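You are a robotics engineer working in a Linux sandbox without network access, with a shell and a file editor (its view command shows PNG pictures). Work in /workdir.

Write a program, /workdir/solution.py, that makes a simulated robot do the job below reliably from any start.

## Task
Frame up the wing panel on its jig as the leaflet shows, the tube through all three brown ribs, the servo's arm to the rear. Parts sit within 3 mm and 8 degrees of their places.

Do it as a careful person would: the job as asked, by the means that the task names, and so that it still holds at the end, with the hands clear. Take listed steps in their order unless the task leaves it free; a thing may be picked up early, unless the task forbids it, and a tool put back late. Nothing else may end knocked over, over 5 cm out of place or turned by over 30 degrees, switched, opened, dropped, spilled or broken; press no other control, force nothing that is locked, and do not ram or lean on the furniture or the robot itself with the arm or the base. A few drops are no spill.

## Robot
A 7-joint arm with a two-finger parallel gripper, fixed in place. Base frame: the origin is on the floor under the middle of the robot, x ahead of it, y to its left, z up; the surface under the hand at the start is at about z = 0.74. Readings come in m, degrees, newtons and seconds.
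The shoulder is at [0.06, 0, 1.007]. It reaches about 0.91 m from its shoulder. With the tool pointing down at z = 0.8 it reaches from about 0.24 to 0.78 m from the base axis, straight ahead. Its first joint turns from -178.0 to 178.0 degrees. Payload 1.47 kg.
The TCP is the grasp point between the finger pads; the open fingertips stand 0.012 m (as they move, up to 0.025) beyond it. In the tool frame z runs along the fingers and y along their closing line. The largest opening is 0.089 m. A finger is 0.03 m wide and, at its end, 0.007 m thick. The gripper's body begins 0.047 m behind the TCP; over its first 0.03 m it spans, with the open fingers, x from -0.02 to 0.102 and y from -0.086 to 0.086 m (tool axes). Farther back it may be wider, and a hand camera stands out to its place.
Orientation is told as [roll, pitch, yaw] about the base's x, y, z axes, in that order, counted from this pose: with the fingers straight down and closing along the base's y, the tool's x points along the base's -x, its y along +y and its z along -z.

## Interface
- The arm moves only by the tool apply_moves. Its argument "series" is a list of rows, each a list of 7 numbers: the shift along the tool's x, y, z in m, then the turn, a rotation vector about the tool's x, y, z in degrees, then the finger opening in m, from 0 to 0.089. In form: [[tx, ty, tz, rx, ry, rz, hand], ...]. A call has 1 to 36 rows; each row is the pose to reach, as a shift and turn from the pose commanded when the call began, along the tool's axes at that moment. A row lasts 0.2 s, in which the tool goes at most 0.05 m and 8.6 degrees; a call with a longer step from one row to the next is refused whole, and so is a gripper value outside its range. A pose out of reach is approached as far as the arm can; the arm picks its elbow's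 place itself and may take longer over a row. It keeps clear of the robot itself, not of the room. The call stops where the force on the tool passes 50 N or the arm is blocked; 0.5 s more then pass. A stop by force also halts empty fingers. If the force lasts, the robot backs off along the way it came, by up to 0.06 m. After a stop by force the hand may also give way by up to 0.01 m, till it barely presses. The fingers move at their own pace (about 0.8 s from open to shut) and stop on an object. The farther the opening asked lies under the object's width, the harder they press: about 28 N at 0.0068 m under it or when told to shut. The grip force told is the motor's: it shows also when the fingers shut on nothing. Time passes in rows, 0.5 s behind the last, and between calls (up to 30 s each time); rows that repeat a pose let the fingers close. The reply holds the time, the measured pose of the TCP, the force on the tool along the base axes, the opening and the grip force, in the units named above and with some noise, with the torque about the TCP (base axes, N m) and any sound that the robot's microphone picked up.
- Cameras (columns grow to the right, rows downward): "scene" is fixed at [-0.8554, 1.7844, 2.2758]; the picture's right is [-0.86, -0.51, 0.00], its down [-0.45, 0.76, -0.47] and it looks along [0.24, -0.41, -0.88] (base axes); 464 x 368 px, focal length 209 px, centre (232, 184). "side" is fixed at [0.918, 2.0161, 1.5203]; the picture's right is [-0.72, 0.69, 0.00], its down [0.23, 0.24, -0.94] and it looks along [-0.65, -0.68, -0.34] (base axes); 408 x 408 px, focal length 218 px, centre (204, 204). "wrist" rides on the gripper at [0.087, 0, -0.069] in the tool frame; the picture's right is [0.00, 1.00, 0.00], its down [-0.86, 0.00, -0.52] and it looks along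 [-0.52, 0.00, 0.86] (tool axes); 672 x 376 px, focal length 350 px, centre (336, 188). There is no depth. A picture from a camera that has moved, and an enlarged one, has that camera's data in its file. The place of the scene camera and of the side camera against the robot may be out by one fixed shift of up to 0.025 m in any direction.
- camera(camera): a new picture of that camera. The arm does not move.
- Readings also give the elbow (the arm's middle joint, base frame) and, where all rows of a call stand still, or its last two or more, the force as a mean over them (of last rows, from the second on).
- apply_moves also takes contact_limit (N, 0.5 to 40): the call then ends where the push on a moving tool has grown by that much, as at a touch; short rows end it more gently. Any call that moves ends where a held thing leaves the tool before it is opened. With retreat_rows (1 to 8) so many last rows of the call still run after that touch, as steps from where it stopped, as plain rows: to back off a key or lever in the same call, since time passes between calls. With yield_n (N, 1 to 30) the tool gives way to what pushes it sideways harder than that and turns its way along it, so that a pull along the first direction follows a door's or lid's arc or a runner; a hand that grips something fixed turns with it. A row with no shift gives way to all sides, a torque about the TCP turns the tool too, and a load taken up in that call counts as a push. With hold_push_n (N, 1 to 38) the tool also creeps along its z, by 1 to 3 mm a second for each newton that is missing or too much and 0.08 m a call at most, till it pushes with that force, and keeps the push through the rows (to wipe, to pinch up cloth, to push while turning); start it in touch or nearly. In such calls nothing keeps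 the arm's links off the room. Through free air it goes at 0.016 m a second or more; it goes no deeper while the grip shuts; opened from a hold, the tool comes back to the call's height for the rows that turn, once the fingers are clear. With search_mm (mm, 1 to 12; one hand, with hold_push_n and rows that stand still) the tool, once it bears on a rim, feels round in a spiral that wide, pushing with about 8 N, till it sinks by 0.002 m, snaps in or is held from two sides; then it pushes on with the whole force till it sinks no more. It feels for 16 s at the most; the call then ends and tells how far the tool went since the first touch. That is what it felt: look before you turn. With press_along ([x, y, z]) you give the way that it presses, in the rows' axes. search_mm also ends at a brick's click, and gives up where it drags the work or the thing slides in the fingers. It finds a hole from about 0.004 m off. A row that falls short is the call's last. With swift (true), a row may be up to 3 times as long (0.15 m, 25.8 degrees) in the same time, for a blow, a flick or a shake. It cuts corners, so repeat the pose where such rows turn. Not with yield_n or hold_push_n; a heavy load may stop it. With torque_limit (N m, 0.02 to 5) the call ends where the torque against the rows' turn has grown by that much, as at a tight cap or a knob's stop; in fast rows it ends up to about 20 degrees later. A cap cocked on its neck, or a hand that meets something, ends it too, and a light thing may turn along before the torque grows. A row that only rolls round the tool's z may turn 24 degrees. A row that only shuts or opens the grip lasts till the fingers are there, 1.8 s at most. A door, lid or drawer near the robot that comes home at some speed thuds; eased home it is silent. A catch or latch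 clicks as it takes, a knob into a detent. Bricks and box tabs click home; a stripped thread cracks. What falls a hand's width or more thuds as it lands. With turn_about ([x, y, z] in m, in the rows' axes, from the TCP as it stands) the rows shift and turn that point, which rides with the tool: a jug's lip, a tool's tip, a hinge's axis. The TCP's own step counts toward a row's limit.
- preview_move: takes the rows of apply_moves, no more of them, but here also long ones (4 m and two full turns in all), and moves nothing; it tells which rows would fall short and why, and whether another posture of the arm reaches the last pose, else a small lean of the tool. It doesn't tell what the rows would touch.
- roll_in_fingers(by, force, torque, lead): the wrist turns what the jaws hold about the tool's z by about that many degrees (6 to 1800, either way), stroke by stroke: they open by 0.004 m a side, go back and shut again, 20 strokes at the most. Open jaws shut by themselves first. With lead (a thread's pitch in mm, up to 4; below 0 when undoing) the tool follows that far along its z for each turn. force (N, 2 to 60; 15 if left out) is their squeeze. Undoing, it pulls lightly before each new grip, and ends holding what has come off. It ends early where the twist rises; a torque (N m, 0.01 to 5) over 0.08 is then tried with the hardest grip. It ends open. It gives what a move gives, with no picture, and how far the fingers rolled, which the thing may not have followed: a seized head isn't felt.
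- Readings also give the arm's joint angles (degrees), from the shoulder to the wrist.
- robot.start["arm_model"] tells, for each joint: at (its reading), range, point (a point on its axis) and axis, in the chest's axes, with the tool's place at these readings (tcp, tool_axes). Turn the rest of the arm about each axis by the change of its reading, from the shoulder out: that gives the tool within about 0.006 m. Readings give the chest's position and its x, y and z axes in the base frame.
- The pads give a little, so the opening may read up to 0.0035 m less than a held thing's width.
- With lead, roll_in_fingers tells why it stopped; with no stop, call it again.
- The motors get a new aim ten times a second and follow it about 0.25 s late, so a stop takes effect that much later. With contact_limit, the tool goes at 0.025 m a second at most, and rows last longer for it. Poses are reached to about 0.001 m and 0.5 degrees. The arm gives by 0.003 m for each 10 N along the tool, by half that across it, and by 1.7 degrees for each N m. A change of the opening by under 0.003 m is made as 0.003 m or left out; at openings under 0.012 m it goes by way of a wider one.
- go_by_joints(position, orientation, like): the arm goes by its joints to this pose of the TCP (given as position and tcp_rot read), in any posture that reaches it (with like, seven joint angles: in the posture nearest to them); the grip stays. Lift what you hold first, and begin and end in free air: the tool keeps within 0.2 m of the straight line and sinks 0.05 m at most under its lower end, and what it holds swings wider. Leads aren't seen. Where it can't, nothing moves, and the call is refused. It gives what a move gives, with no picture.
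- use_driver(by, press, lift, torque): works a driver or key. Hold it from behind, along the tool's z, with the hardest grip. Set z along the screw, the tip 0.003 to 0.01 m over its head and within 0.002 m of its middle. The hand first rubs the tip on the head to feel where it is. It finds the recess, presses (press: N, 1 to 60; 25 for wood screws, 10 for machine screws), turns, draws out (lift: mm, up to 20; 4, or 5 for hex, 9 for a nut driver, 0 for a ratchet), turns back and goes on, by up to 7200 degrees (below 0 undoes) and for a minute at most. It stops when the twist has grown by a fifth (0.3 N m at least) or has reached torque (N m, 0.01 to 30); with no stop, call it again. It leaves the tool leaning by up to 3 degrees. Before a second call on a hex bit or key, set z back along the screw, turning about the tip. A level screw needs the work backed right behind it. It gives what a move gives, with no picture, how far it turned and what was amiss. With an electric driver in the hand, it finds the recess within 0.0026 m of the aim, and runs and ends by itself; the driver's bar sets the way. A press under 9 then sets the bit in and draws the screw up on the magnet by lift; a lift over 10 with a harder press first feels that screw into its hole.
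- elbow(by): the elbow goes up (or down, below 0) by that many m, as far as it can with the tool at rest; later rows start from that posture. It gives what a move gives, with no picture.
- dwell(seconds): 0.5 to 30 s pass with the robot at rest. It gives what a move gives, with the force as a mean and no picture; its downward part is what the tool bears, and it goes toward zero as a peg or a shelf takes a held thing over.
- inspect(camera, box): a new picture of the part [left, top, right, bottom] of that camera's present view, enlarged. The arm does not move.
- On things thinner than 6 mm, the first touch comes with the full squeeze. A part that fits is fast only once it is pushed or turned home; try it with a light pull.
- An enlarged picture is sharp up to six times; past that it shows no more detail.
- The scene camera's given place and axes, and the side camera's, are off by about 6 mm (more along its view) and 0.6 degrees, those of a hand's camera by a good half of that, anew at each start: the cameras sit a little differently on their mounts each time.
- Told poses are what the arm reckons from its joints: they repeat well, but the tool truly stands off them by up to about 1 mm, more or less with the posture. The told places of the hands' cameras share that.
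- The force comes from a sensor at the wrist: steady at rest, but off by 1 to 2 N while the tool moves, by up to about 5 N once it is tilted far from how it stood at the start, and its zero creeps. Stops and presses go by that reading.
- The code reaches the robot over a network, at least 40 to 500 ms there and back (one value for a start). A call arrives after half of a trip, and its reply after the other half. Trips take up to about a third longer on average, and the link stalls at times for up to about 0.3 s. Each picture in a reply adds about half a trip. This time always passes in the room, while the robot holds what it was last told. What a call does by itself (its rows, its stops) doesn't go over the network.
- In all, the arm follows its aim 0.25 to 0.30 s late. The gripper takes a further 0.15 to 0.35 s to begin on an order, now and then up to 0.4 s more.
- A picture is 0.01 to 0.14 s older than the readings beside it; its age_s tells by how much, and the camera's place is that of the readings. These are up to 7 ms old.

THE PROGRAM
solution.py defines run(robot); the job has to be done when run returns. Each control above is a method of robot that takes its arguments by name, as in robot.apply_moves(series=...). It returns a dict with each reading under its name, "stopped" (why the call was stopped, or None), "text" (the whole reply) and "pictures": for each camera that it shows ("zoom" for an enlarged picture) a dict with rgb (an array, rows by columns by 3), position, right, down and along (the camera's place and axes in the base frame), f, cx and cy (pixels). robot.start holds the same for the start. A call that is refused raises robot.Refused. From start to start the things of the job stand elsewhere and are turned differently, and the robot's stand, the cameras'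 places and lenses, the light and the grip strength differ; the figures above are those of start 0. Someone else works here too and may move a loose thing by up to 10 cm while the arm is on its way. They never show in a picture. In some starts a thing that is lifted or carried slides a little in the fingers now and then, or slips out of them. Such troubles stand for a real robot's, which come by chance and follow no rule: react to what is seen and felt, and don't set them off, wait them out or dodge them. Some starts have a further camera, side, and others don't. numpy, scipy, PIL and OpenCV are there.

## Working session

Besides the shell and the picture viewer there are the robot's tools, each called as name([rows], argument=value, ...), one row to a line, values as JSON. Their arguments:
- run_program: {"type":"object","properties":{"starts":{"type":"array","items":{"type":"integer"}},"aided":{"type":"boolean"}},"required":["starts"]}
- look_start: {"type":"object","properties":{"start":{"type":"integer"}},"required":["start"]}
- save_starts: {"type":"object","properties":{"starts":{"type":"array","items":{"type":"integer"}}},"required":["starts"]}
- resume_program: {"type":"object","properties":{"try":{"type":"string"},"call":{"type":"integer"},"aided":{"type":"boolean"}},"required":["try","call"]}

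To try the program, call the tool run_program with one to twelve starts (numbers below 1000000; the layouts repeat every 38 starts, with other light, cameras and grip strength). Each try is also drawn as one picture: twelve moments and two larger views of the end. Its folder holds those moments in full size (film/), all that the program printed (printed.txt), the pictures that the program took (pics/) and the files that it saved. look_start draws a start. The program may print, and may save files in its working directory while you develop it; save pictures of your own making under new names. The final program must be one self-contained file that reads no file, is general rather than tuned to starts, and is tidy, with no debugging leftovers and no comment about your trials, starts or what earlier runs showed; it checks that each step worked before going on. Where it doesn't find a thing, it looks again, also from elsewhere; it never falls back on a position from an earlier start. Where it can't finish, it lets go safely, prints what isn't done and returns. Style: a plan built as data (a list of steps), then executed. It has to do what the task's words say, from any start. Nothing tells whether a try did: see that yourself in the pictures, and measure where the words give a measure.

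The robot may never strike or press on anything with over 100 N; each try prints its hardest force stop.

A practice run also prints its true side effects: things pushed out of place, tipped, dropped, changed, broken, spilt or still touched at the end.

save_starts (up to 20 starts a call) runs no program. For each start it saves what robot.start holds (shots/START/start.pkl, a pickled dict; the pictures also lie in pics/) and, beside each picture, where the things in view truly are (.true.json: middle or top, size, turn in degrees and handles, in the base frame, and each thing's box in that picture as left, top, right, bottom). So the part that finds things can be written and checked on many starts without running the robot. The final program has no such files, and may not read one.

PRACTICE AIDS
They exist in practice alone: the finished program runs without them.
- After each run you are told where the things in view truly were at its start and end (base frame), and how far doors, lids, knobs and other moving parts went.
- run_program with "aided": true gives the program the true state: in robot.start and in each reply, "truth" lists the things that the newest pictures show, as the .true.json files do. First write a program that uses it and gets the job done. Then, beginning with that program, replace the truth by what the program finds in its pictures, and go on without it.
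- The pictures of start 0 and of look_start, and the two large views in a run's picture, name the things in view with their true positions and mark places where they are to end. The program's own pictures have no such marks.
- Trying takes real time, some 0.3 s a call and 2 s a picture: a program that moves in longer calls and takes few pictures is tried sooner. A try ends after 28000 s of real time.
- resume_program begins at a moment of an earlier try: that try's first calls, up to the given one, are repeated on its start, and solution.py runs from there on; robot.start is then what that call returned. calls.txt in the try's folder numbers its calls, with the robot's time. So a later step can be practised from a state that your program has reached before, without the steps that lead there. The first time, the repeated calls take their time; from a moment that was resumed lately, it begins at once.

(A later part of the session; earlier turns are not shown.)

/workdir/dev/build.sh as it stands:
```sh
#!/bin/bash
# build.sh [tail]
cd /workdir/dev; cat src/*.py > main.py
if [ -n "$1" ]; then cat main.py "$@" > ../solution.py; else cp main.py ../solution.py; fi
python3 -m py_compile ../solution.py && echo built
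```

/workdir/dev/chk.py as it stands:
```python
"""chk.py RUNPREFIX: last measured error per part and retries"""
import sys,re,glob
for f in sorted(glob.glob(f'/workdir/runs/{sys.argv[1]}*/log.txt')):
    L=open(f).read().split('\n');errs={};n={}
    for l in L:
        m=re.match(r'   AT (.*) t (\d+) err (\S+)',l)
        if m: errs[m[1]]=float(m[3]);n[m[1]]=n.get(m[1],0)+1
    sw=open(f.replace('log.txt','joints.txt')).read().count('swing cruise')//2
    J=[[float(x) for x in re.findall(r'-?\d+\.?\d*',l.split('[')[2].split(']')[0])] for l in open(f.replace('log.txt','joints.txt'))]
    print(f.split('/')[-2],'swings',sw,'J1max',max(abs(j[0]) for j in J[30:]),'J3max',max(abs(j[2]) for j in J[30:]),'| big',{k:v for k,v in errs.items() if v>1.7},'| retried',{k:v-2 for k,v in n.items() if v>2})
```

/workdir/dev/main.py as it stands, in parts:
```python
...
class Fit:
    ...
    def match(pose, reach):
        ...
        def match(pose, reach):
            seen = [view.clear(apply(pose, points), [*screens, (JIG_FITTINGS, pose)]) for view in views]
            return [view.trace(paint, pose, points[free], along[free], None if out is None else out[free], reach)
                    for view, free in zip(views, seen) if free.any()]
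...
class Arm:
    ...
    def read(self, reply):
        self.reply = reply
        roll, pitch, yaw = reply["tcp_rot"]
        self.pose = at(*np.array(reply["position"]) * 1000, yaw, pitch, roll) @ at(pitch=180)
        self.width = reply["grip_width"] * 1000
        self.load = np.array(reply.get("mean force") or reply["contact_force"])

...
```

```bash
cd /workdir; python3 dev/chk.py 040 | cut -c1-260; cat dev/dbg.py dev/trace.py | head -150
```

```text
040_start329 swings 1 J1max 58.0 J3max 48.0 | big {} | retried {'top spar': 1}
040_start330 swings 2 J1max 55.0 J3max 59.0 | big {} | retried {'servo': 1, 'top spar': 1}
040_start331 swings 1 J1max 65.0 J3max 29.0 | big {} | retried {}
040_start332 swings 2 J1max 100.0 J3max 122.0 | big {'tube': 1.8} | retried {'servo': 8}
040_start333 swings 0 J1max 49.0 J3max 48.0 | big {} | retried {}
040_start334 swings 2 J1max 56.0 J3max 51.0 | big {'tube': 2.1, 'servo': 2.0} | retried {'tube': 1}
040_start335 swings 1 J1max 73.0 J3max 51.0 | big {'tube': 1.8} | retried {}
040_start336 swings 1 J1max 51.0 J3max 54.0 | big {} | retried {'tube': 1}
040_start337 swings 2 J1max 54.0 J3max 58.0 | big {'tube': 1.8} | retried {}
040_start338 swings 1 J1max 86.0 J3max 53.0 | big {'servo': 1.9} | retried {'servo mount': 1}
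040_start339 swings 1 J1max 69.0 J3max 56.0 | big {'servo mount': 2.2} | retried {'servo': 1}
040_start340 swings 4 J1max 71.0 J3max 76.0 | big {} | retried {'servo': 1}


import pickle,time
np.set_printoptions(precision=2,suppress=True,linewidth=190)
def sh(T): return gap(np.eye(4),T)
def overlay(name,view,found=None,shapes=()):
    im=np.clip(view.rgb,0,255).astype(np.uint8)[...,::-1].copy();k=2
    im=cv2.resize(im,None,fx=k,fy=k,interpolation=cv2.INTER_CUBIC)
    def dot(p,c):
        for x,y in p:
            if abs(x)<5000 and abs(y)<5000: cv2.circle(im,(int(round((x+.5)*k-.5)),int(round((y+.5)*k-.5))),1,c,-1)
    for shape,pose in shapes:
        pts=shape.outline(apply(inv(pose),view.pose[:3,3]))[0]
        dot(view.pixels(pts,pose),(255,0,255))
    if found:
        for m in found.matches:
            if m.view is view:
                ok=abs(m.misses(found.pose))<.45
                dot(m.spots[ok],(0,255,0));dot(m.spots[~ok],(0,0,255))
    cv2.imwrite(name+'.jpg',im,[1,88])
def truth(reply,name,near):
    best=None
    for t in (reply.get('truth') or []) if not isinstance(reply.get('truth'),dict) else reply['truth'].get('things',[]):
        if name in t['name']:
            d=norm(np.array(t['centre'])*1000-near)
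            if best is None or d<best[0]: best=(d,t)


import sys,traceback
LAST={};CAP=3600
def jp(T):
    T=inv(LAST['b'].jig)@T;return np.r_[T[:3,3],Rotation.from_matrix(T[:3,:3]).as_euler('xyz',degrees=True)]
def instrument(robot,save=False):
    def wrapc(f):
        def g(**k):
            r=f(**k);LAST['r']=r;LAST['n']=LAST.get('n',0)+1;return r
        return g
    robot.camera=wrapc(robot.camera)
    G=globals()
    fs=G['fit_shape'];fj=G['fit_jig']
    def caller():
        f=sys._getframe(2)
        while f.f_code.co_name.startswith(('<','best_fit')): f=f.f_back
        return f.f_code.co_name
    def fit_shape(views,shape,guess,*a,**k):
        f=fs(views,shape,guess,*a,**k);who=caller()
        if who=='search':
            if f.share>.4: print(f'   fit[{who}] {f.share:.2f} {f.count}',jp(f.pose))
        else:
            print(f'   fit[{who}] n{LAST["n"]} {f.share:.2f} {f.count}',gap(guess,f.pose),tr(shape,f.pose))
            if save or f.share<.62:
                for i,v in enumerate(views): overlay(f"v{LAST['n']:03d}_{who}_{i}",v,f,[(shape,f.pose)])
        return f
    def fit_jig(views,guess,*a,**k):
        f=fj(views,guess,*a,**k);who=caller()
        if who=='sight': print(f'   jig[{who}] {f.share:.2f} {f.count}',gap(guess,f.pose))
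        return f
    G['fit_shape']=fit_shape;G['fit_jig']=fit_jig
    rows=Arm.rows
    def rows2(self,steps,**o):
        ok=False
        if time.time()-LAST['t0']>CAP: raise SystemError('time cap')
        try:
            ok=rows(self,steps,**o)
            return ok
        finally:
            if (not ok or sys._getframe(1).f_code.co_name=='nudge' or o) and LAST['b'].jig is not None:
                B=LAST['b'];T=self.pose@at(z=finger_length(self.width)) if B.held is None else self.pose@B.held
                print('   ','tips' if B.held is None else 'part','c' if o else ' ',jp(T)[:3],'F',self.load-self.zero,'w %.1f'%self.width,(self.reply['stopped'] or '')[:60])
    Arm.rows=rows2
    JL=open('joints.txt','w',buffering=1);rd=Arm.read
    def read2(self,reply):
        rd(self,reply)
        if hasattr(self,'shoulder'):
            f=sys._getframe(1);names=[]
            while f and len(names)<6: names.append(f.f_code.co_name);f=f.f_back
            names=[n for n in names if n not in('order','rows','rows2','move','go','g')]
            print('%.1f'%reply['time'],self.pose[:3,3].round(),'hd %.0f'%heading(self.pose),'b %.0f'%self.bearing(self.pose),np.round(reply['joint angles']),np.round(np.array(reply['elbow'])*1000),*names,file=JL)
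    Arm.read=read2
    def spy(name,after):
        f=getattr(Builder,name)
        def g(self,*a,**k):
            r=f(self,*a,**k);after(self,r,*a);return r
        setattr(Builder,name,g)
    init=Builder.__init__
    def init2(self,*a):
        LAST['b']=self;init(self,*a)
    Builder.__init__=init2
    spy('calibrate',lambda b,r:print('JIG',sh(b.jig),sh(b.eye.mounting),b.eye.balance))
    spy('sort_ribs',lambda b,r:print('BROWN',[b.lying[p][:2,3] for p in b.lying if 'brown' in p.name]))
    spy('locate',lambda b,r,p:print('   AT %s t %.0f err %.1f'%(p.name,b.arm.reply['time'],b.error(p)),jp(b.jig@b.lying[p]),gap(p.place,b.lying[p]) if b.error(p)<8 else ''))
    spy('grasp',lambda b,r,*a:print('   GRASP',a[0].holds[r[0]][:3,3],'yaw %.0f'%heading(a[0].holds[r[0]]),r[1:]))
    spy('sink',lambda b,r,*a:print('   SINK %.1f'%r))
    spy('rub',lambda b,r,*a:print('   RUB',r))
    spy('install',lambda b,r,p,_:print('DONE',p.name,'t %.0f'%b.arm.reply['time'],'real %.0f'%(time.time()-LAST['t0'])))
    LAST['t0']=time.time()
def tr(shape,pose):
    nm={id(RIB):'rib',id(TALL_SPAR):'tall',id(LOW_SPAR):'low',id(TOP_SPAR):'top spar',id(LEADING_EDGE):'leading',id(TRAILING_EDGE):'trailing',id(TUBE):'tube',id(MOUNT):'mount',id(SERVO):'wing servo'}[id(shape)]
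    c=np.vstack([x.corners for x in shape.coats]);mid=apply(pose,(c.min(0)+c.max(0))/2)
    t=truth(LAST['r'],nm,mid)
    return '' if not t else f"T-m {(np.array(t['centre'])*1000-mid).round(1)} yaw {t['yaw']} tilt {t['tilt']}"
class Tee:
    def __init__(s): s.f=open('log.txt','w',buffering=1);s.line=''
    def write(s,t):
        s.f.write(t);s.line+=t
        if s.line.endswith('\n'):
            if not s.line.startswith((' ','DONE','JIG','BROWN')): sys.__stdout__.write(s.line)
            s.line=''
    def flush(s): pass
run0=run
def run(robot):
    sys.stdout=Tee();instrument(robot)
    try: (globals().get('test') or run0)(robot)
    except Exception: print(traceback.format_exc())
    sys.stdout=sys.__stdout__
```

```bash
cd /workdir; grep -n -i "tube" runs/040_start334/log.txt | head -40; ls runs/040_start334 | head -30
```

```text
293:   AT tube t 633 err 139.6 [-149.95  110.62   -4.25   -0.08   -0.31  -89.95] 
318:tube: it does not go through the ribs
327:   AT tube t 742 err 139.1 [-149.45  110.71   -4.21   -0.06   -0.36  -89.97] 
343:   AT tube t 805 err 2.1 [-12.66 139.6    5.97  -0.18   0.23 -90.09] [ 0.4   1.34 -1.53 -0.18  0.23 -0.09]
344:DONE tube t 805 real 1272
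calls.txt
film
film.png
joints.txt
log.txt
pics
printed.txt
solution.py
v115_measure_0.jpg
v115_measure_1.jpg
```

```bash
cd /workdir; sed -n 288,400p runs/040_start334/log.txt | cut -c1-200
```

```text
   SINK 1.7
   fit[measure] n86 0.95 59 [-0.88 -0.05  0.54 -0.57 -0.19  0.25] 
   AT brown rib at 160 mm t 626 err 1.0 [ -4.7  160.01   0.6   -0.54  -0.23   0.17] [-0.7   0.01  0.6  -0.54 -0.23  0.17]
DONE brown rib at 160 mm t 626 real 1004
   fit[measure] n89 0.85 217 [-0.41 -0.03 -0.96  0.   -0.33  0.08] 
   AT tube t 633 err 139.6 [-149.95  110.62   -4.25   -0.08   -0.31  -89.95] 
   GRASP [-62.   0.   0.] yaw 0 (0, 19)
   fit[take] n90 0.95 72 [-0.31  0.14 -0.01  0.   -0.   -0.1 ] 
    tips c [-149.64  172.32    0.46] F [ 0.1 -0.1  0.1] w 18.7 
    tips c [-149.63  172.42   -6.34] F [ 0.1 -0.1 -0.1] w 18.7 
   fit[sight] n91 0.67 39 [-0.    0.48 -0.    0.    0.    0.27] 
   jig[sight] 1.00 127 [ 0.01 -0.04 -0.25 -0.02  0.03  0.07]
    part c [-15.25 249.84   7.67] F [ 0.02 -0.04  0.17] w 7.5 
    part c [-14.65 235.59   8.13] F [-0.18  1.26  0.47] w 7.5 stopped in row 9: the force on the tool changed by as much a
    part c [-14.   235.73   7.22] F [0.02 1.06 0.27] w 7.5 stopped in row 4: the force on the tool changed by as much a
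    part c [-13.92 235.51   8.34] F [0.02 1.06 0.27] w 7.5 stopped in row 4: the force on the tool changed by as much a
    part c [-14.76 235.71   7.61] F [0.02 0.76 0.07] w 7.5 stopped in row 4: the force on the tool changed by as much a
    part c [-15.13 235.65   7.33] F [0.02 0.66 0.17] w 7.5 stopped in row 4: the force on the tool changed by as much a
    part c [-14.39 235.55   6.94] F [ 0.02  0.86 -0.03] w 7.5 stopped in row 4: the force on the tool changed by as much a
    part c [-13.79 235.56   7.35] F [-0.08  0.86 -0.13] w 7.5 stopped in row 4: the force on the tool changed by as much a
    part c [-13.14 235.67   7.25] F [-0.08  0.86  0.07] w 7.5 stopped in row 4: the force on the tool changed by as much a
    part c [-13.33 235.53   7.82] F [0.12 0.86 0.57] w 7.5 stopped in row 4: the force on the tool changed by as much a
    part c [-14.53 235.63   9.52] F [ 0.02  0.66 -0.13] w 7.5 stopped in row 5: the force on the tool changed by as much a
    part c [-15.65 235.57   8.41] F [-0.08  0.66  0.17] w 7.5 stopped in row 4: the force on the tool changed by as much a
    part c [-16.12 235.5    9.64] F [0.02 0.86 0.07] w 7.5 stopped in row 4: the force on the tool changed by as much a
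    part c [-16.36 235.47   7.91] F [-0.18  0.76  0.27] w 7.5 stopped in row 4: the force on the tool changed by as much a
    part c [-15.62 235.69   6.52] F [-0.18  1.16  0.07] w 7.5 stopped in row 4: the force on the tool changed by as much a
    part c [-15.31 235.75   5.5 ] F [-0.08  0.76 -0.03] w 7.5 stopped in row 4: the force on the tool changed by as much a
    part c [-14.01 235.61   5.81] F [-0.08  0.76  0.07] w 7.5 stopped in row 4: the force on the tool changed by as much a
    part c [-13.91 235.55   6.53] F [0.12 0.76 0.07] w 7.5 stopped in row 4: the force on the tool changed by as much a
tube: it does not go through the ribs
    part c [-150.21  109.67   -0.51] F [-0.32 -0.09  0.31] w 7.5 
    part   [-150.37  110.4    -1.28] F [-0.06 -0.59  1.94] w 7.5 
    part   [-150.57  110.36   -2.67] F [-0.18  0.31  2.63] w 7.5 
    part   [-150.71  110.36   -4.38] F [-0.12  0.41  2.67] w 7.5 
    part   [-150.65  110.4    -5.38] F [-2.02 -0.45  5.06] w 7.5 
    part   [-150.35  110.04   -4.39] F [-0.18 -0.05  0.13] w 7.5 
   SINK -1.5
   fit[measure] n94 0.82 208 [-0.07  0.79 -0.5   0.   -0.35 -0.03] 
   AT tube t 742 err 139.1 [-149.45  110.71   -4.21   -0.06   -0.36  -89.97] 
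   GRASP [-62.   0.   0.] yaw 0 (0, 19)
   fit[take] n95 0.91 73 [-0.11 -0.03 -0.01  0.   -0.   -0.02] 
    tips c [-149.83  172.01    0.16] F [-0.1 -0.1 -0.1] w 18.7 
    tips c [-149.72  172.45   -5.53] F [ 0.  -0.1 -0.2] w 18.7 
   fit[sight] n96 0.83 50 [-0.    0.35 -0.    0.    0.    0.27] 
   jig[sight] 1.00 136 [ 0.11 -0.66 -0.24 -0.01  0.04  0.08]
    part c [-14.85 249.87   7.41] F [0.04 0.   0.21] w 7.5 
    part c [-14.4  235.4    8.29] F [0.04 0.9  0.11] w 7.5 stopped in row 8: the force on the tool changed by as much a
    part c [-14.12 235.4    8.59] F [0.04 0.5  0.11] w 7.5 stopped in row 4: the force on the tool changed by as much a
    part c [-13.99 235.34   8.28] F [0.04 0.8  0.11] w 7.5 stopped in row 4: the force on the tool changed by as much a
    part c [-14.53 235.43   8.56] F [-0.06  0.5   0.21] w 7.5 stopped in row 4: the force on the tool changed by as much a
    part c [-16.09 235.35   7.89] F [-0.06  0.7   0.11] w 7.5 stopped in row 4: the force on the tool changed by as much a
    part c [-15.02 173.25   5.61] F [-0.06  0.1   0.11] w 7.5 
    part c [-14.23 139.07   6.64] F [ 0.04  0.   -0.09] w 7.5 
   fit[measure] n99 0.74 169 [ 0.02  1.51 -0.94 -0.    0.37 -0.26] 
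   AT tube t 805 err 2.1 [-12.66 139.6    5.97  -0.18   0.23 -90.09] [ 0.4   1.34 -1.53 -0.18  0.23 -0.09]
DONE tube t 805 real 1272
   fit[search] 0.71 364 [-157.8   -13.15  -12.49    0.64    0.74  122.46]
   fit[search] 0.81 418 [-157.79  -13.22  -12.81   -0.51   -0.1   -57.68]
   fit[search] 0.71 366 [-157.8   -13.15  -12.5     0.63    0.76  122.46]
   fit[search] 0.82 420 [-157.79  -13.22  -12.8    -0.51   -0.12  -57.68]
   fit[search] 0.81 417 [-157.79  -13.22  -12.8    -0.49   -0.12  -57.68]
   fit[search] 0.71 365 [-157.8   -13.15  -12.49    0.62    0.74  122.46]
   fit[measure] n105 0.84 250 [ 0.32 -0.32  0.11 -0.28  0.42  0.14] 
   fit[measure] n105 0.74 232 [-0.17  0.17  0.44  0.26  0.76  0.61] 
   AT servo mount t 821 err 164.0 [-157.99  -13.61  -12.27   -0.79    0.32  -57.56] 
   GRASP [24.4  0.  14. ] yaw 90 (0, 16.6)
   fit[take] n106 0.83 114 [ 0.15  0.01  0.02 -0.   -0.   -0.01] 
    tips c [-144.29  -34.03    6.33] F [-0.1  0.  -0.2] w 17.7 
    tips c [-144.61  -34.15    0.53] F [-0.3 -0.1 -0.1] w 17.7 
   fit[sight] n107 0.84 79 [ 0.02 -0.36 -0.   -0.   -0.   -0.34] 
   jig[sight] 0.95 171 [-0.13  0.   -0.55  0.04 -0.03  0.05]
    part c [ -0.86 -60.51  35.52] F [-0.47 -0.48 -1.81] w 5.7 
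    part c [ -1.45 -60.67  16.44] F [-0.53 -0.33 -1.72] w 5.7 
    part c [ -1.11 -60.15  10.61] F [-0.26  0.11 -0.67] w 5.7 
    part c [ -0.96 -59.89   4.16] F [0.08 0.05 0.12] w 5.7 
    part   [ -1.82 -60.46   1.81] F [-0.15  0.24 -0.09] w 5.7 
    part   [ -0.75 -59.96  -0.13] F [-0.06  0.06  0.07] w 5.7 
    part   [ -0.29 -59.99  -0.48] F [-0.83  0.22  3.04] w 5.7 
    part   [ -0.19 -60.13  -0.48] F [-0.12  0.76  3.29] w 5.7 
    part   [ -0.12 -60.29  -0.62] F [-1.09  0.11  6.63] w 5.7 
    part   [ -1.09 -59.89  -0.48] F [ 0.71 -0.08  2.45] w 5.7 
    part   [ -1.12 -59.59  -0.09] F [-0.14  0.1   0.92] w 5.7 
   SINK -0.0
   fit[measure] n109 0.71 128 [ 1.41 -0.28  0.22  0.02  0.4   0.74] 
   AT servo mount t 867 err 1.6 [  0.52 -59.62  -0.15  -0.05   0.47   0.83] [ 1.52  0.38 -0.15 -0.05  0.47  0.83]
DONE servo mount t 867 real 1357
   fit[search] 0.78 177 [-182.19 -155.31  -12.47   -0.12   -0.35  -46.1 ]
   fit[search] 0.54 127 [-182.37 -155.45  -12.74    0.45    0.2   133.12]
   fit[search] 0.78 177 [-182.18 -155.29  -12.45   -0.1    -0.33  -46.09]
   fit[search] 0.54 128 [-182.36 -155.42  -12.71    0.42    0.1   133.18]
   fit[search] 0.78 177 [-182.18 -155.3   -12.46   -0.11   -0.35  -46.09]
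   fit[search] 0.52 123 [-182.4  -155.46  -12.77    0.51    0.16  133.08]
   fit[measure] n115 0.80 138 [ 0.24  0.13 -0.04  0.29 -0.52  0.05] 
   fit[measure] n115 0.51 93 [-0.11 -0.03 -0.14  0.1  -0.02 -0.2 ] 
   AT servo t 888 err 204.8 [-181.93 -155.39  -12.51    0.16   -0.87  -46.04] 
   GRASP [ 0.  0. 13.] yaw 0 (0, 23)
   fit[take] n116 0.88 79 [-0.15  0.26  0.    0.    0.01  0.49] 
    tips c [-181.59 -155.14    6.24] F [-0.1 -0.2  0.2] w 22.9 
    tips c [-182.03 -155.46    0.63] F [-0.1 -0.2  0.1] w 22.9 
   fit[sight] n117 0.92 34 [ 0.32  0.1  -0.   -0.    0.   -0.02] 
   jig[sight] 0.86 139 [ 0.04 -0.51 -0.06  0.08 -0.06 -0.06]
    part c [  0.01 -60.24  15.12] F [0.04 0.09 0.13] w 12.0 
    part c [ -0.62 -60.38  14.62] F [-0.01  0.02  0.1 ] w 12.0 
    part   [ -0.51 -60.48  12.22] F [ 0.12 -0.17  0.03] w 12.0 
    part   [ -0.21 -60.18  10.32] F [ 0.16 -0.22  0.03] w 12.0 
    part   [ -0.41 -60.28   8.32] F [ 0.19 -0.08  0.  ] w 12.0 
    part   [  0.1  -60.48   6.02] F [ 0.21 -0.1   0.09] w 12.0 
    part   [ -0.2  -60.58   4.92] F [0.13 0.01 0.03] w 12.0 
    part   [  0.1  -60.28   2.82] F [ 0.09 -0.08  0.16] w 12.0 
    part   [  0.37 -59.88   2.52] F [-1.46 -0.01  4.37] w 12.0 
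    part   [  0.57 -59.88   2.52] F [-2.69  0.2   6.62] w 12.0 
    part   [ -1.   -59.38   2.42] F [ 0.2  -0.04  0.81] w 12.0 
```

```bash
cd /workdir; awk '/AT tube/{f=1} f{print} /DONE tube/{exit}' runs/040_start336/log.txt | cut -c1-200; awk '/AT tube/{f=1} f{print} /DONE tube/{exit}' runs/040_start335/log.txt | cut -c1-200
```

```text
   AT tube t 684 err 139.9 [-150.28  110.45   -4.35   -0.07   -0.24  -90.02] 
   GRASP [-62.   0.   0.] yaw 0 (0, 19)
   fit[take] n90 0.87 68 [-0.09 -0.14 -0.01 -0.   -0.    0.15] 
    tips c [-151.05  172.76    0.62] F [0.2 0.6 0.2] w 18.9 
    tips c [-149.63  172.38   -4.78] F [0.1 0.1 0.3] w 18.9 
   fit[sight] n91 0.91 50 [-0.   -0.81 -0.   -0.    0.   -0.35] 
   jig[sight] 0.99 127 [ 0.06 -0.21 -0.24 -0.04  0.02  0.04]
    part c [-14.12 249.05   7.72] F [0.44 0.44 2.13] w 7.5 
    part c [-13.91 235.64   6.94] F [ 0.54  1.14 -0.27] w 7.5 stopped in row 9: the force on the tool changed by as much a
    part c [-13.87 235.69   7.25] F [0.44 0.54 0.23] w 7.5 stopped in row 5: the force on the tool changed by as much a
    part c [-14.82 235.61   7.78] F [ 0.54  0.74 -0.17] w 7.5 stopped in row 5: the force on the tool changed by as much a
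    part c [-15.45 235.51   7.87] F [-0.06  1.04  0.13] w 7.5 stopped in row 4: the force on the tool changed by as much a
    part c [-15.33 235.42   7.19] F [0.34 0.84 0.13] w 7.5 stopped in row 5: the force on the tool changed by as much a
    part c [-15.1  235.52   7.28] F [ 0.24  0.94 -0.37] w 7.5 stopped in row 5: the force on the tool changed by as much a
    part c [-13.68 235.46   6.77] F [ 0.14  0.84 -0.17] w 7.5 stopped in row 5: the force on the tool changed by as much a
    part c [-13.38 235.88   7.23] F [0.14 0.44 0.03] w 7.5 stopped in row 5: the force on the tool changed by as much a
    part c [-13.44 235.36   8.07] F [0.24 0.94 0.13] w 7.5 stopped in row 5: the force on the tool changed by as much a
    part c [-13.96 235.65   9.16] F [ 0.14  0.94 -0.27] w 7.5 stopped in row 4: the force on the tool changed by as much a
    part c [-15.06 235.23   9.1 ] F [0.14 0.84 0.13] w 7.5 stopped in row 5: the force on the tool changed by as much a
    part c [-14.67 235.39   8.44] F [0.14 0.74 0.33] w 7.5 stopped in row 5: the force on the tool changed by as much a
    part c [-15.44 235.45   7.25] F [0.14 0.74 0.03] w 7.5 stopped in row 5: the force on the tool changed by as much a
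    part c [-15.32 235.34   6.74] F [ 0.34  0.74 -0.17] w 7.5 stopped in row 5: the force on the tool changed by as much a
    part c [-14.59 235.56   6.07] F [0.14 1.24 0.43] w 7.5 stopped in row 5: the force on the tool changed by as much a
    part c [-13.33 235.45   6.26] F [0.04 1.14 0.73] w 7.5 stopped in row 5: the force on the tool changed by as much a
    part c [-12.8  235.65   6.66] F [0.24 0.64 0.13] w 7.5 stopped in row 5: the force on the tool changed by as much a
tube: it does not go through the ribs
    part c [-150.54  109.71   -0.27] F [-1.92  0.44  1.77] w 8.1 
    part   [-150.69  109.67   -2.06] F [-1.99  0.51  2.37] w 8.1 
    part   [-150.79  109.47   -3.86] F [-1.34  0.41  2.37] w 8.1 
    part   [-150.79  109.97   -4.06] F [-1.32 -1.36  2.23] w 8.1 
    part   [-151.14  110.11   -5.47] F [-1.1   0.01  3.38] w 8.1 
    part   [-151.14  110.11   -5.57] F [-1.92 -0.06  5.49] w 8.1 
    part   [-151.62  110.15   -5.58] F [ 0.39 -0.21  1.31] w 8.1 
   SINK -1.8
   fit[measure] n94 0.90 227 [ 0.41  1.65  1.05 -0.    0.06  0.18] 
   AT tube t 805 err 139.6 [-150.05  110.86   -4.53   -0.03   -0.1   -89.6 ] 
   GRASP [-62.   0.   0.] yaw 0 (0, 19)
   fit[take] n95 0.95 74 [-0.38  0.21 -0.01 -0.   -0.    0.04] 
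    tips c [-149.68  172.59    1.02] F [0.4 0.  0.1] w 18.9 
    tips c [-149.98  172.19   -4.88] F [ 0.2 -0.1  0.2] w 18.9 
   fit[sight] n96 0.91 50 [-0.  -0.7  0.  -0.   0.  -0.3] 
   jig[sight] 1.00 127 [ 0.19 -0.91 -0.33 -0.01  0.02  0.11]
    part c [-14.29 249.03   7.52] F [ 0.19 -0.01 -0.05] w 8.1 
    part c [-14.63 180.73   6.52] F [ 0.19 -0.21  0.25] w 8.1 
    part c [-14.18 139.13   6.91] F [ 0.19  0.09 -0.25] w 8.1 
   fit[measure] n99 0.82 187 [ 0.43  1.31 -0.18 -0.   -0.62 -0.01] 
   AT tube t 853 err 1.3 [-12.89 139.34   7.11  -0.05  -0.43 -89.87] [ 0.66  1.11 -0.39 -0.05 -0.43  0.13]
DONE tube t 853 real 1362
   AT tube t 615 err 140.1 [-150.38  109.95   -3.94   -0.09   -0.17  -89.98] 
   GRASP [-62.   0.   0.] yaw 0 (0, 19)
   fit[take] n90 0.89 71 [-0.32  0.26 -0.01 -0.   -0.   -0.02] 
    tips c [-149.69  172.31   -0.17] F [-0.2  0.1  0.1] w 18.9 
    tips c [-149.12  171.61   -5.77] F [-0.2  0.3  0.2] w 18.9 
   fit[sight] n91 1.00 59 [-0.   -0.31 -0.   -0.    0.    0.02] 
   jig[sight] 0.86 115 [ 0.21 -0.48 -0.1  -0.03  0.02  0.05]
    part c [-14.73 249.61   7.24] F [ 0.51 -0.39  0.19] w 7.6 
    part c [-13.73 180.81   7.14] F [-0.39 -0.09 -0.11] w 7.6 
    part c [-13.54 139.     7.19] F [-0.59  0.41 -0.11] w 7.6 
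   fit[measure] n94 0.81 184 [ 0.12  0.79 -1.16 -0.   -0.44 -0.4 ] 
   AT tube t 660 err 1.8 [-12.9  139.4    6.26   0.02  -0.13 -90.18] [ 0.6   1.1  -1.24  0.02 -0.13 -0.18]
DONE tube t 660 real 1065
```

```bash
cd /workdir; cat > dev/tb.py <<'E'
import sys,glob,re
for f in sorted(sum([glob.glob(f'runs/{r}_*/log.txt') for r in sys.argv[1:]],[])):
    L=open(f).read().split('\n');on=False;out=[]
    for l in L:
        if 'AT tube' in l: on=True
        if not on: continue
        if 'fit[sight]' in l: out.append('\n    S '+' '.join(l.split()[2:]))
        m=re.match(r'\s+part c \[\s*(\S+)\s+(\S+)\s+(\S+)\s*\].*w (\S+) (\w*)',l)
        if m:
            x,y,z=map(float,m.groups()[:3])
            if x>-30 and y<245: out.append('(%.1f %.0f %.1f)%s'%(x,y,z,'X' if m.group(5) else ''))
        if 'DONE tube' in l: break
    print(f.split('/')[1],' '.join(o for o in out)[:700])
E
python3 dev/tb.py 031 040 | cut -c1-330; cat dev/rel.py | head -40
```

```text
031_start317 
    S 0.91 51 [ 0. 0.58 -0. -0. 0. -0. ] (-14.8 182 7.5) (-14.7 140 7.5)
031_start318 
031_start319 
    S 0.84 51 [-0. -0.1 -0. 0. 0. 0.2] (-15.3 235 7.2)X (-14.1 235 7.5)X (-14.6 235 7.9)X (-14.6 235 7.9)X (-15.7 235 7.0)X (-15.8 235 6.9)X (-13.8 236 6.4)X (-12.6 236 7.3)X (-13.7 235 8.9)X (-14.6 235 8.9)X (-14.6 235 8.8)X (-15.5 235 8.7)X (-15.7 235 8.2)X (-15.8 235 7.0)X (-14.4 173 4.6) (-14.6 139 6.2)
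031_start320 
    S 0.71 41 [-0. -0.16 -0. 0. 0. 0.28] (-13.9 180 6.4) (-13.9 140 6.6)
031_start321 
    S 0.92 57 [ 0. -0.01 -0. 0. 0. 0.13] (-14.5 234 6.5)X (-14.2 172 6.5) (-14.2 140 8.1)
031_start322 
    S 0.84 49 [-0. 0.08 -0. -0. 0. -0.43] (-14.6 180 7.8) (-13.5 140 7.5)
031_start323 
    S 0.90 56 [-0. -0.94 -0. 0. 0. -0.13] (-14.4 181 7.3) (-14.1 139 7.2)
031_start324 
    S 0.87 52 [ 0. 0.6 -0. 0. 0. -0.07] (-14.7 183 7.5) (-14.5 141 7.2)
031_start325 
031_start326 
    S 0.89 49 [-0. -0.1 -0. -0. 0. -0.02] (-14.1 183 7.6) (-14.2 140 7.4)
031_start327 
    S 0.98 51 [-0. -0.84 -0. 0. 0. -0.19] (-13.9 179 6.5) (-13.7 140 8.3)
031_start328 
    S 0.81 48 [-0. 0.47 -0. -0. 0. 0.17] (-14.9 181 7.2) (-14.6 140 7.4)
040_start329 
    S 0.86 55 [ 0. 0.38 -0. -0. 0. -0.22] (-14.8 181 6.8) (-13.5 139 7.4)
040_start330 
    S 0.82 46 [-0. 0.8 -0. 0. 0. 0.21] (-15.4 236 6.1)X (-13.3 173 6.8) (-13.4 140 6.8)
040_start331 
    S 1.00 60 [-0. -0.27 -0. -0. 0. -0.11] (-15.4 234 6.9)X (-13.7 172 8.4) (-13.6 140 7.1)
040_start332 
    S 0.95 57 [-0. -0.7 0. 0. 0. 0.15] (-15.4 183 7.6) (-14.2 140 7.9)
040_start333 
    S 0.98 54 [-0. -0.75 -0. -0. 0. -0.31] (-14.8 236 7.9)X (-14.2 236 7.8)X (-14.8 236 8.7)X (-15.1 235 7.6)X (-15.7 174 7.1) (-14.8 139 7.3)
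040_start334 
    S 0.67 39 [-0. 0.48 -0. 0. 0. 0.27] (-14.7 236 8.1)X (-14.0 236 7.2)X (-13.9 236 8.3)X (-14.8 236 7.6)X (-15.1 236 7.3)X (-14.4 236 6.9)X (-13.8 236 7.3)X (-13.1 236 7.2)X (-13.3 236 7.8)X (-14.5 236 9.5)X (-15.7 236 8.4)X (-16.1 236 9.6)X (-16.4 235 7.9)X (-15.6 236 6.5)X (-15.3 236 5.5)X (-14.0 236 5.8)X (-13.9 236 6.5)X 
    S 0.83 50 [-0. 0.35 -0. 0. 0. 0.27] (-14.4 235 8.3)X (-14.1 235 8.6)X (-14.0 235 8.3)X (-14.5 235 8.6)X (-16.1 235 7.9)X (-15.0 173 5.6) (-14.2 139 6.6)
040_start335 
    S 1.00 59 [-0. -0.31 -0. -0. 0. 0.02] (-13.7 181 7.1) (-13.5 139 7.2)
040_start336 
    S 0.91 50 [-0. -0.81 -0. -0. 0. -0.35] (-13.9 236 6.9)X (-13.9 236 7.2)X (-14.8 236 7.8)X (-15.4 236 7.9)X (-15.3 235 7.2)X (-15.1 236 7.3)X (-13.7 235 6.8)X (-13.4 236 7.2)X (-13.4 235 8.1)X (-14.0 236 9.2)X (-15.1 235 9.1)X (-14.7 235 8.4)X (-15.4 235 7.2)X (-15.3 235 6.7)X (-14.6 236 6.1)X (-13.3 235 6.3)X (-12.8 236 6.7)
    S 0.91 50 [-0. -0.7 0. -0. 0. -0.3] (-14.6 181 6.5) (-14.2 139 6.9)
040_start337 
    S 0.82 49 [-0. 0.12 -0. -0. 0. 0.24] (-14.8 181 7.2) (-14.4 139 7.3)
040_start338 
    S 0.88 51 [-0. 0.6 -0. 0. 0. 0.26] (-15.1 235 7.9)X (-14.1 173 6.9) (-13.3 140 7.0)
040_start339 
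    S 0.82 49 [-0. 0.84 -0. -0. 0. 0.27] (-15.7 236 7.6)X (-14.2 235 6.4)X (-14.4 173 7.2) (-14.2 140 8.2)
040_start340 
    S 0.88 49 [-0. -0.5 -0. 0. 0. 0.27] (-13.7 181 7.0) (-14.3 139 6.7)
import sys,re,glob,numpy as np
np.set_printoptions(precision=2,suppress=True,linewidth=190)
def nums(s): return [float(x) for x in re.findall(r'-?\d+\.?\d*',s)]
rows=[]
for pre in sys.argv[2:]:
  for f in sorted(glob.glob(f'/workdir/runs/{pre}*/log.txt')):
    L=open(f).read().split('\n');cur=None;mt=nums(L[0])[6:12]
    for i,l in enumerate(L):
        m=re.match(r'   AT (.*) t (\d+) err (\S+) (.*)',l)
        if m: cur=m[1];rack=nums(m[4])
        if 'GRASP' in l: g=l.split('yaw')[1].split()[0]
        if 'fit[take]' in l: tk=nums(l.split(']',1)[1])[3:]
        if 'fit[sight]' in l and re.fullmatch(sys.argv[1],cur):
            hand=nums(l.split(']',1)[1])[3:];jig=nums(L[i+1])[2:];n=None
            for k in L[i+2:]:
                if k.startswith('    part'): last=nums(k)
                elif k.startswith('   AT'): n=nums(k.split('err')[1]);break
            if n and n[0]<5:
                d=np.array(n[1:3])-last[:2]
                print(f.split('/')[-2][4:].ljust(9),'yaw',g.rjust(4),'mt',np.array(mt[:3]),'take',np.array(tk[:2]),'hand',np.array(hand[:2]),'jig',np.array(jig[:3]),'left',np.array(last[:2]),'final',np.array(n[1:3]),'d',d)
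                rows.append(np.r_[hand[:2],jig[:2],d])
print(np.corrcoef(np.array(rows).T));print(np.std(rows,0))
```

```bash
cd /workdir; awk '/DONE servo mount/{f=1} f{print} /DONE servo t/{exit}' runs/040_start332/log.txt | grep -v "fit\[search" | cut -c1-170 | grep -v "^    part   " | head -120
```

```text
DONE servo mount t 828 real 1301
   fit[measure] n110 0.54 105 [ 0.3   1.32  0.06  2.04 -0.43 -0.04] 
   fit[measure] n110 0.42 80 [-0.21 -1.58  0.02 -2.61  0.04  0.34] 
   fit[measure] n118 0.57 111 [-0.29 -0.28  0.55  0.45  0.43  0.44] 
   fit[measure] n118 0.45 85 [ 0.39 -1.08  0.4  -5.15 -0.75  0.69] 
   AT servo t 869 err 309.1 [-213.04  151.5   -14.88   91.46   -0.43  -80.6 ] 
   GRASP [ 0.  -4.3  9. ] yaw 147 (0, 42.8)
   fit[take] n119 0.61 59 [-0.12  0.02  0.21 -0.    0.25 -0.01] 
    tips c [-221.55  149.67  -12.3 ] F [ 0.   0.  -0.1] w 42.8 
    tips c [-221.54  150.82  -18.09] F [ 0.2  0.1 -0.1] w 42.8 
    part c [-169.84   -9.57   -3.05] F [-0.09 -0.04  0.09] w 32.1 
   SINK -0.1
   fit[measure] n121 0.76 147 [-0.08  0.08 -2.21  1.39  0.02  0.31] 
   AT servo t 910 err 180.8 [-170.    -12.38   -5.78   91.47   -0.36  179.95] 
   GRASP [0.  9.4 3. ] yaw 90 (0, 42.8)
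   fit[take] n122 0.73 69 [ 0.13 -0.01 -0.4   0.   -0.9   0.02] 
    tips c [-170.78   -3.17    6.45] F [ 0.2 -0.2 -0.1] w 43.3 
    tips c [-169.78   -8.54    3.8 ] F [ 0.4 -0.2 -0.2] w 43.3 
    part c [-169.77   -9.83   -8.21] F [-0.7  -0.04  2.05] w 32.1 stopped in row 15: the force on the tool changed by as much 
   SINK 3.8
   fit[measure] n124 0.07 12 [-4.16 -2.47  2.69  2.04 12.95  4.21] 
   fit[measure] n130 0.74 142 [ 0.71 -1.4   0.43 -0.58 -0.15 -0.09] 
   fit[measure] n130 0.47 90 [-0.9   1.52  0.42  0.06  0.56 -1.77] 
   AT servo t 969 err 185.2 [-171.23   -4.09   -6.24   91.87   -0.11 -179.08] 
servo: it did not stay as it was put down
   fit[measure] n132 0.73 141 [-0.44  0.89 -0.06 -0.44  0.07 -0.21] 
   AT servo t 975 err 184.6 [-170.67   -4.06   -5.44   91.43    0.1  -179.03] 
   GRASP [ 0.  -4.3  9. ] yaw -114 (0, 42.8)
   fit[take] n133 0.84 78 [-0.17 -0.02 -0.15 -0.   -0.1   0.  ] 
    tips c [-170.77    4.53   -2.88] F [ 0.5 -0.1  0.1] w 43.3 
    tips c [-170.76    4.64   -8.88] F [0.3 0.2 0.1] w 43.3 
    part c [-169.67  -10.57   -2.44] F [-0.03 -0.02  0.08] w 32.1 
   SINK 0.7
   fit[measure] n135 0.76 147 [ 0.3  -0.58  0.24  0.76 -0.28  0.43] 
   AT servo t 1013 err 182.1 [-170.47   -9.73   -6.21   91.14   -0.28  179.52] 
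   GRASP [0.  9.4 3. ] yaw 90 (0, 42.8)
   fit[take] n136 0.69 66 [-0.19 -0.    0.11  0.   -0.1   0.  ] 
    tips c [-170.51    0.37    6.59] F [ 0.  -0.1 -0.2] w 43.3 
    tips c [-170.79   -6.03    4.07] F [ 0.2  0.  -0.1] w 43.3 
    part c [-170.67  -10.3    -7.16] F [0.23 0.35 0.91] w 32.1 stopped in row 14: the force on the tool changed by as much 
   SINK 4.8
   fit[measure] n138 0.06 11 [-4.46 -3.09  2.23  1.16 11.51  4.63] 
   fit[measure] n144 0.74 142 [-0.3  -0.03  0.33 -0.49  0.04 -0.32] 
   fit[measure] n144 0.45 86 [ 0.05  0.27  0.41  0.26  0.36 -1.8 ] 
   AT servo t 1071 err 186.1 [-172.04   -3.55   -5.48   91.72    0.08 -178.86] 
servo: it did not stay as it was put down
   fit[measure] n146 0.75 146 [-0.08 -0.13  0.08 -0.29  0.12  0.23] 
   AT servo t 1077 err 186.1 [-171.97   -3.43   -5.61   91.43   -0.16 -178.76] 
   GRASP [ 0.  -4.3  9. ] yaw -114 (0, 42.8)
   fit[take] n147 0.83 77 [ 0.09 -0.02 -0.19 -0.   -0.22  0.01] 
    tips c [-171.81    4.63   -2.98] F [ 0.1 -0.5 -0.1] w 43.3 
    tips c [-171.9     4.95   -9.18] F [-0.1  0.   0.2] w 43.3 
    part c [-169.85   -9.71   -3.26] F [-0.01  0.02 -0.34] w 32.1 
   SINK 0.8
   fit[measure] n149 0.79 153 [ 0.3  -0.61 -0.02  1.99  0.08  0.45] 
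   AT servo t 1115 err 182.6 [-170.98  -10.16   -6.35   91.97   -0.4  -179.88] 
   GRASP [0.  9.4 3. ] yaw 90 (0, 42.8)
   fit[take] n150 0.73 69 [-0.11 -0.01 -0.27  0.   -0.35  0.01] 
    tips c [-171.18   -0.56    7.04] F [ 0.  -0.2 -0.2] w 43.3 
    tips c [-170.69   -5.94    4.11] F [ 0.  -0.1 -0.1] w 43.3 
    part c [-169.72  -10.72   -8.29] F [-1.32 -0.09  3.46] w 32.1 stopped in row 15: the force on the tool changed by as much 
   SINK 3.7
   fit[measure] n152 0.82 131 [ 1.6   0.28 -4.77 -0.05 -0.1  -1.8 ] 
   AT servo t 1160 err 178.6 [-172.31  -10.16  -12.57    0.13   -0.22  178.24] 
   GRASP [ 0.  0. 13.] yaw 0 (0, 23)
   fit[take] n153 0.97 87 [-0.26 -0.08  0.    0.    0.   -0.07] 
    tips c [-172.55  -10.45    6.51] F [ 0.3  0.  -0.2] w 23.2 
    tips c [-172.15  -10.11    0.32] F [ 0.1  0.  -0.1] w 23.2 
   fit[sight] n154 0.94 34 [ 0.17 -0.73 -0.    0.    0.   -0.15] 
   jig[sight] 0.95 128 [-0.56 -0.29 -0.66  0.11 -0.05 -0.  ]
    part c [ -2.97 -60.82  16.08] F [ 0.25 -0.25 -0.5 ] w 12.0 
    part c [ -2.97 -62.21  12.88] F [ 0.23 -0.1  -0.15] w 12.0 
   SINK 0.1
   fit[measure] n156 0.74 86 [ 0.08  0.66  0.71 -0.38  0.34 -0.15] 
   AT servo t 1215 err 1.3 [ -2.49 -60.93   3.49  -0.34   0.37  -0.2 ] [-0.99 -0.93  0.49 -0.33  0.37 -0.2 ]
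DONE servo t 1215 real 1821
```

```bash
cd /workdir/dev; ./build.sh dbg.py trace.py
```

```text
built
```

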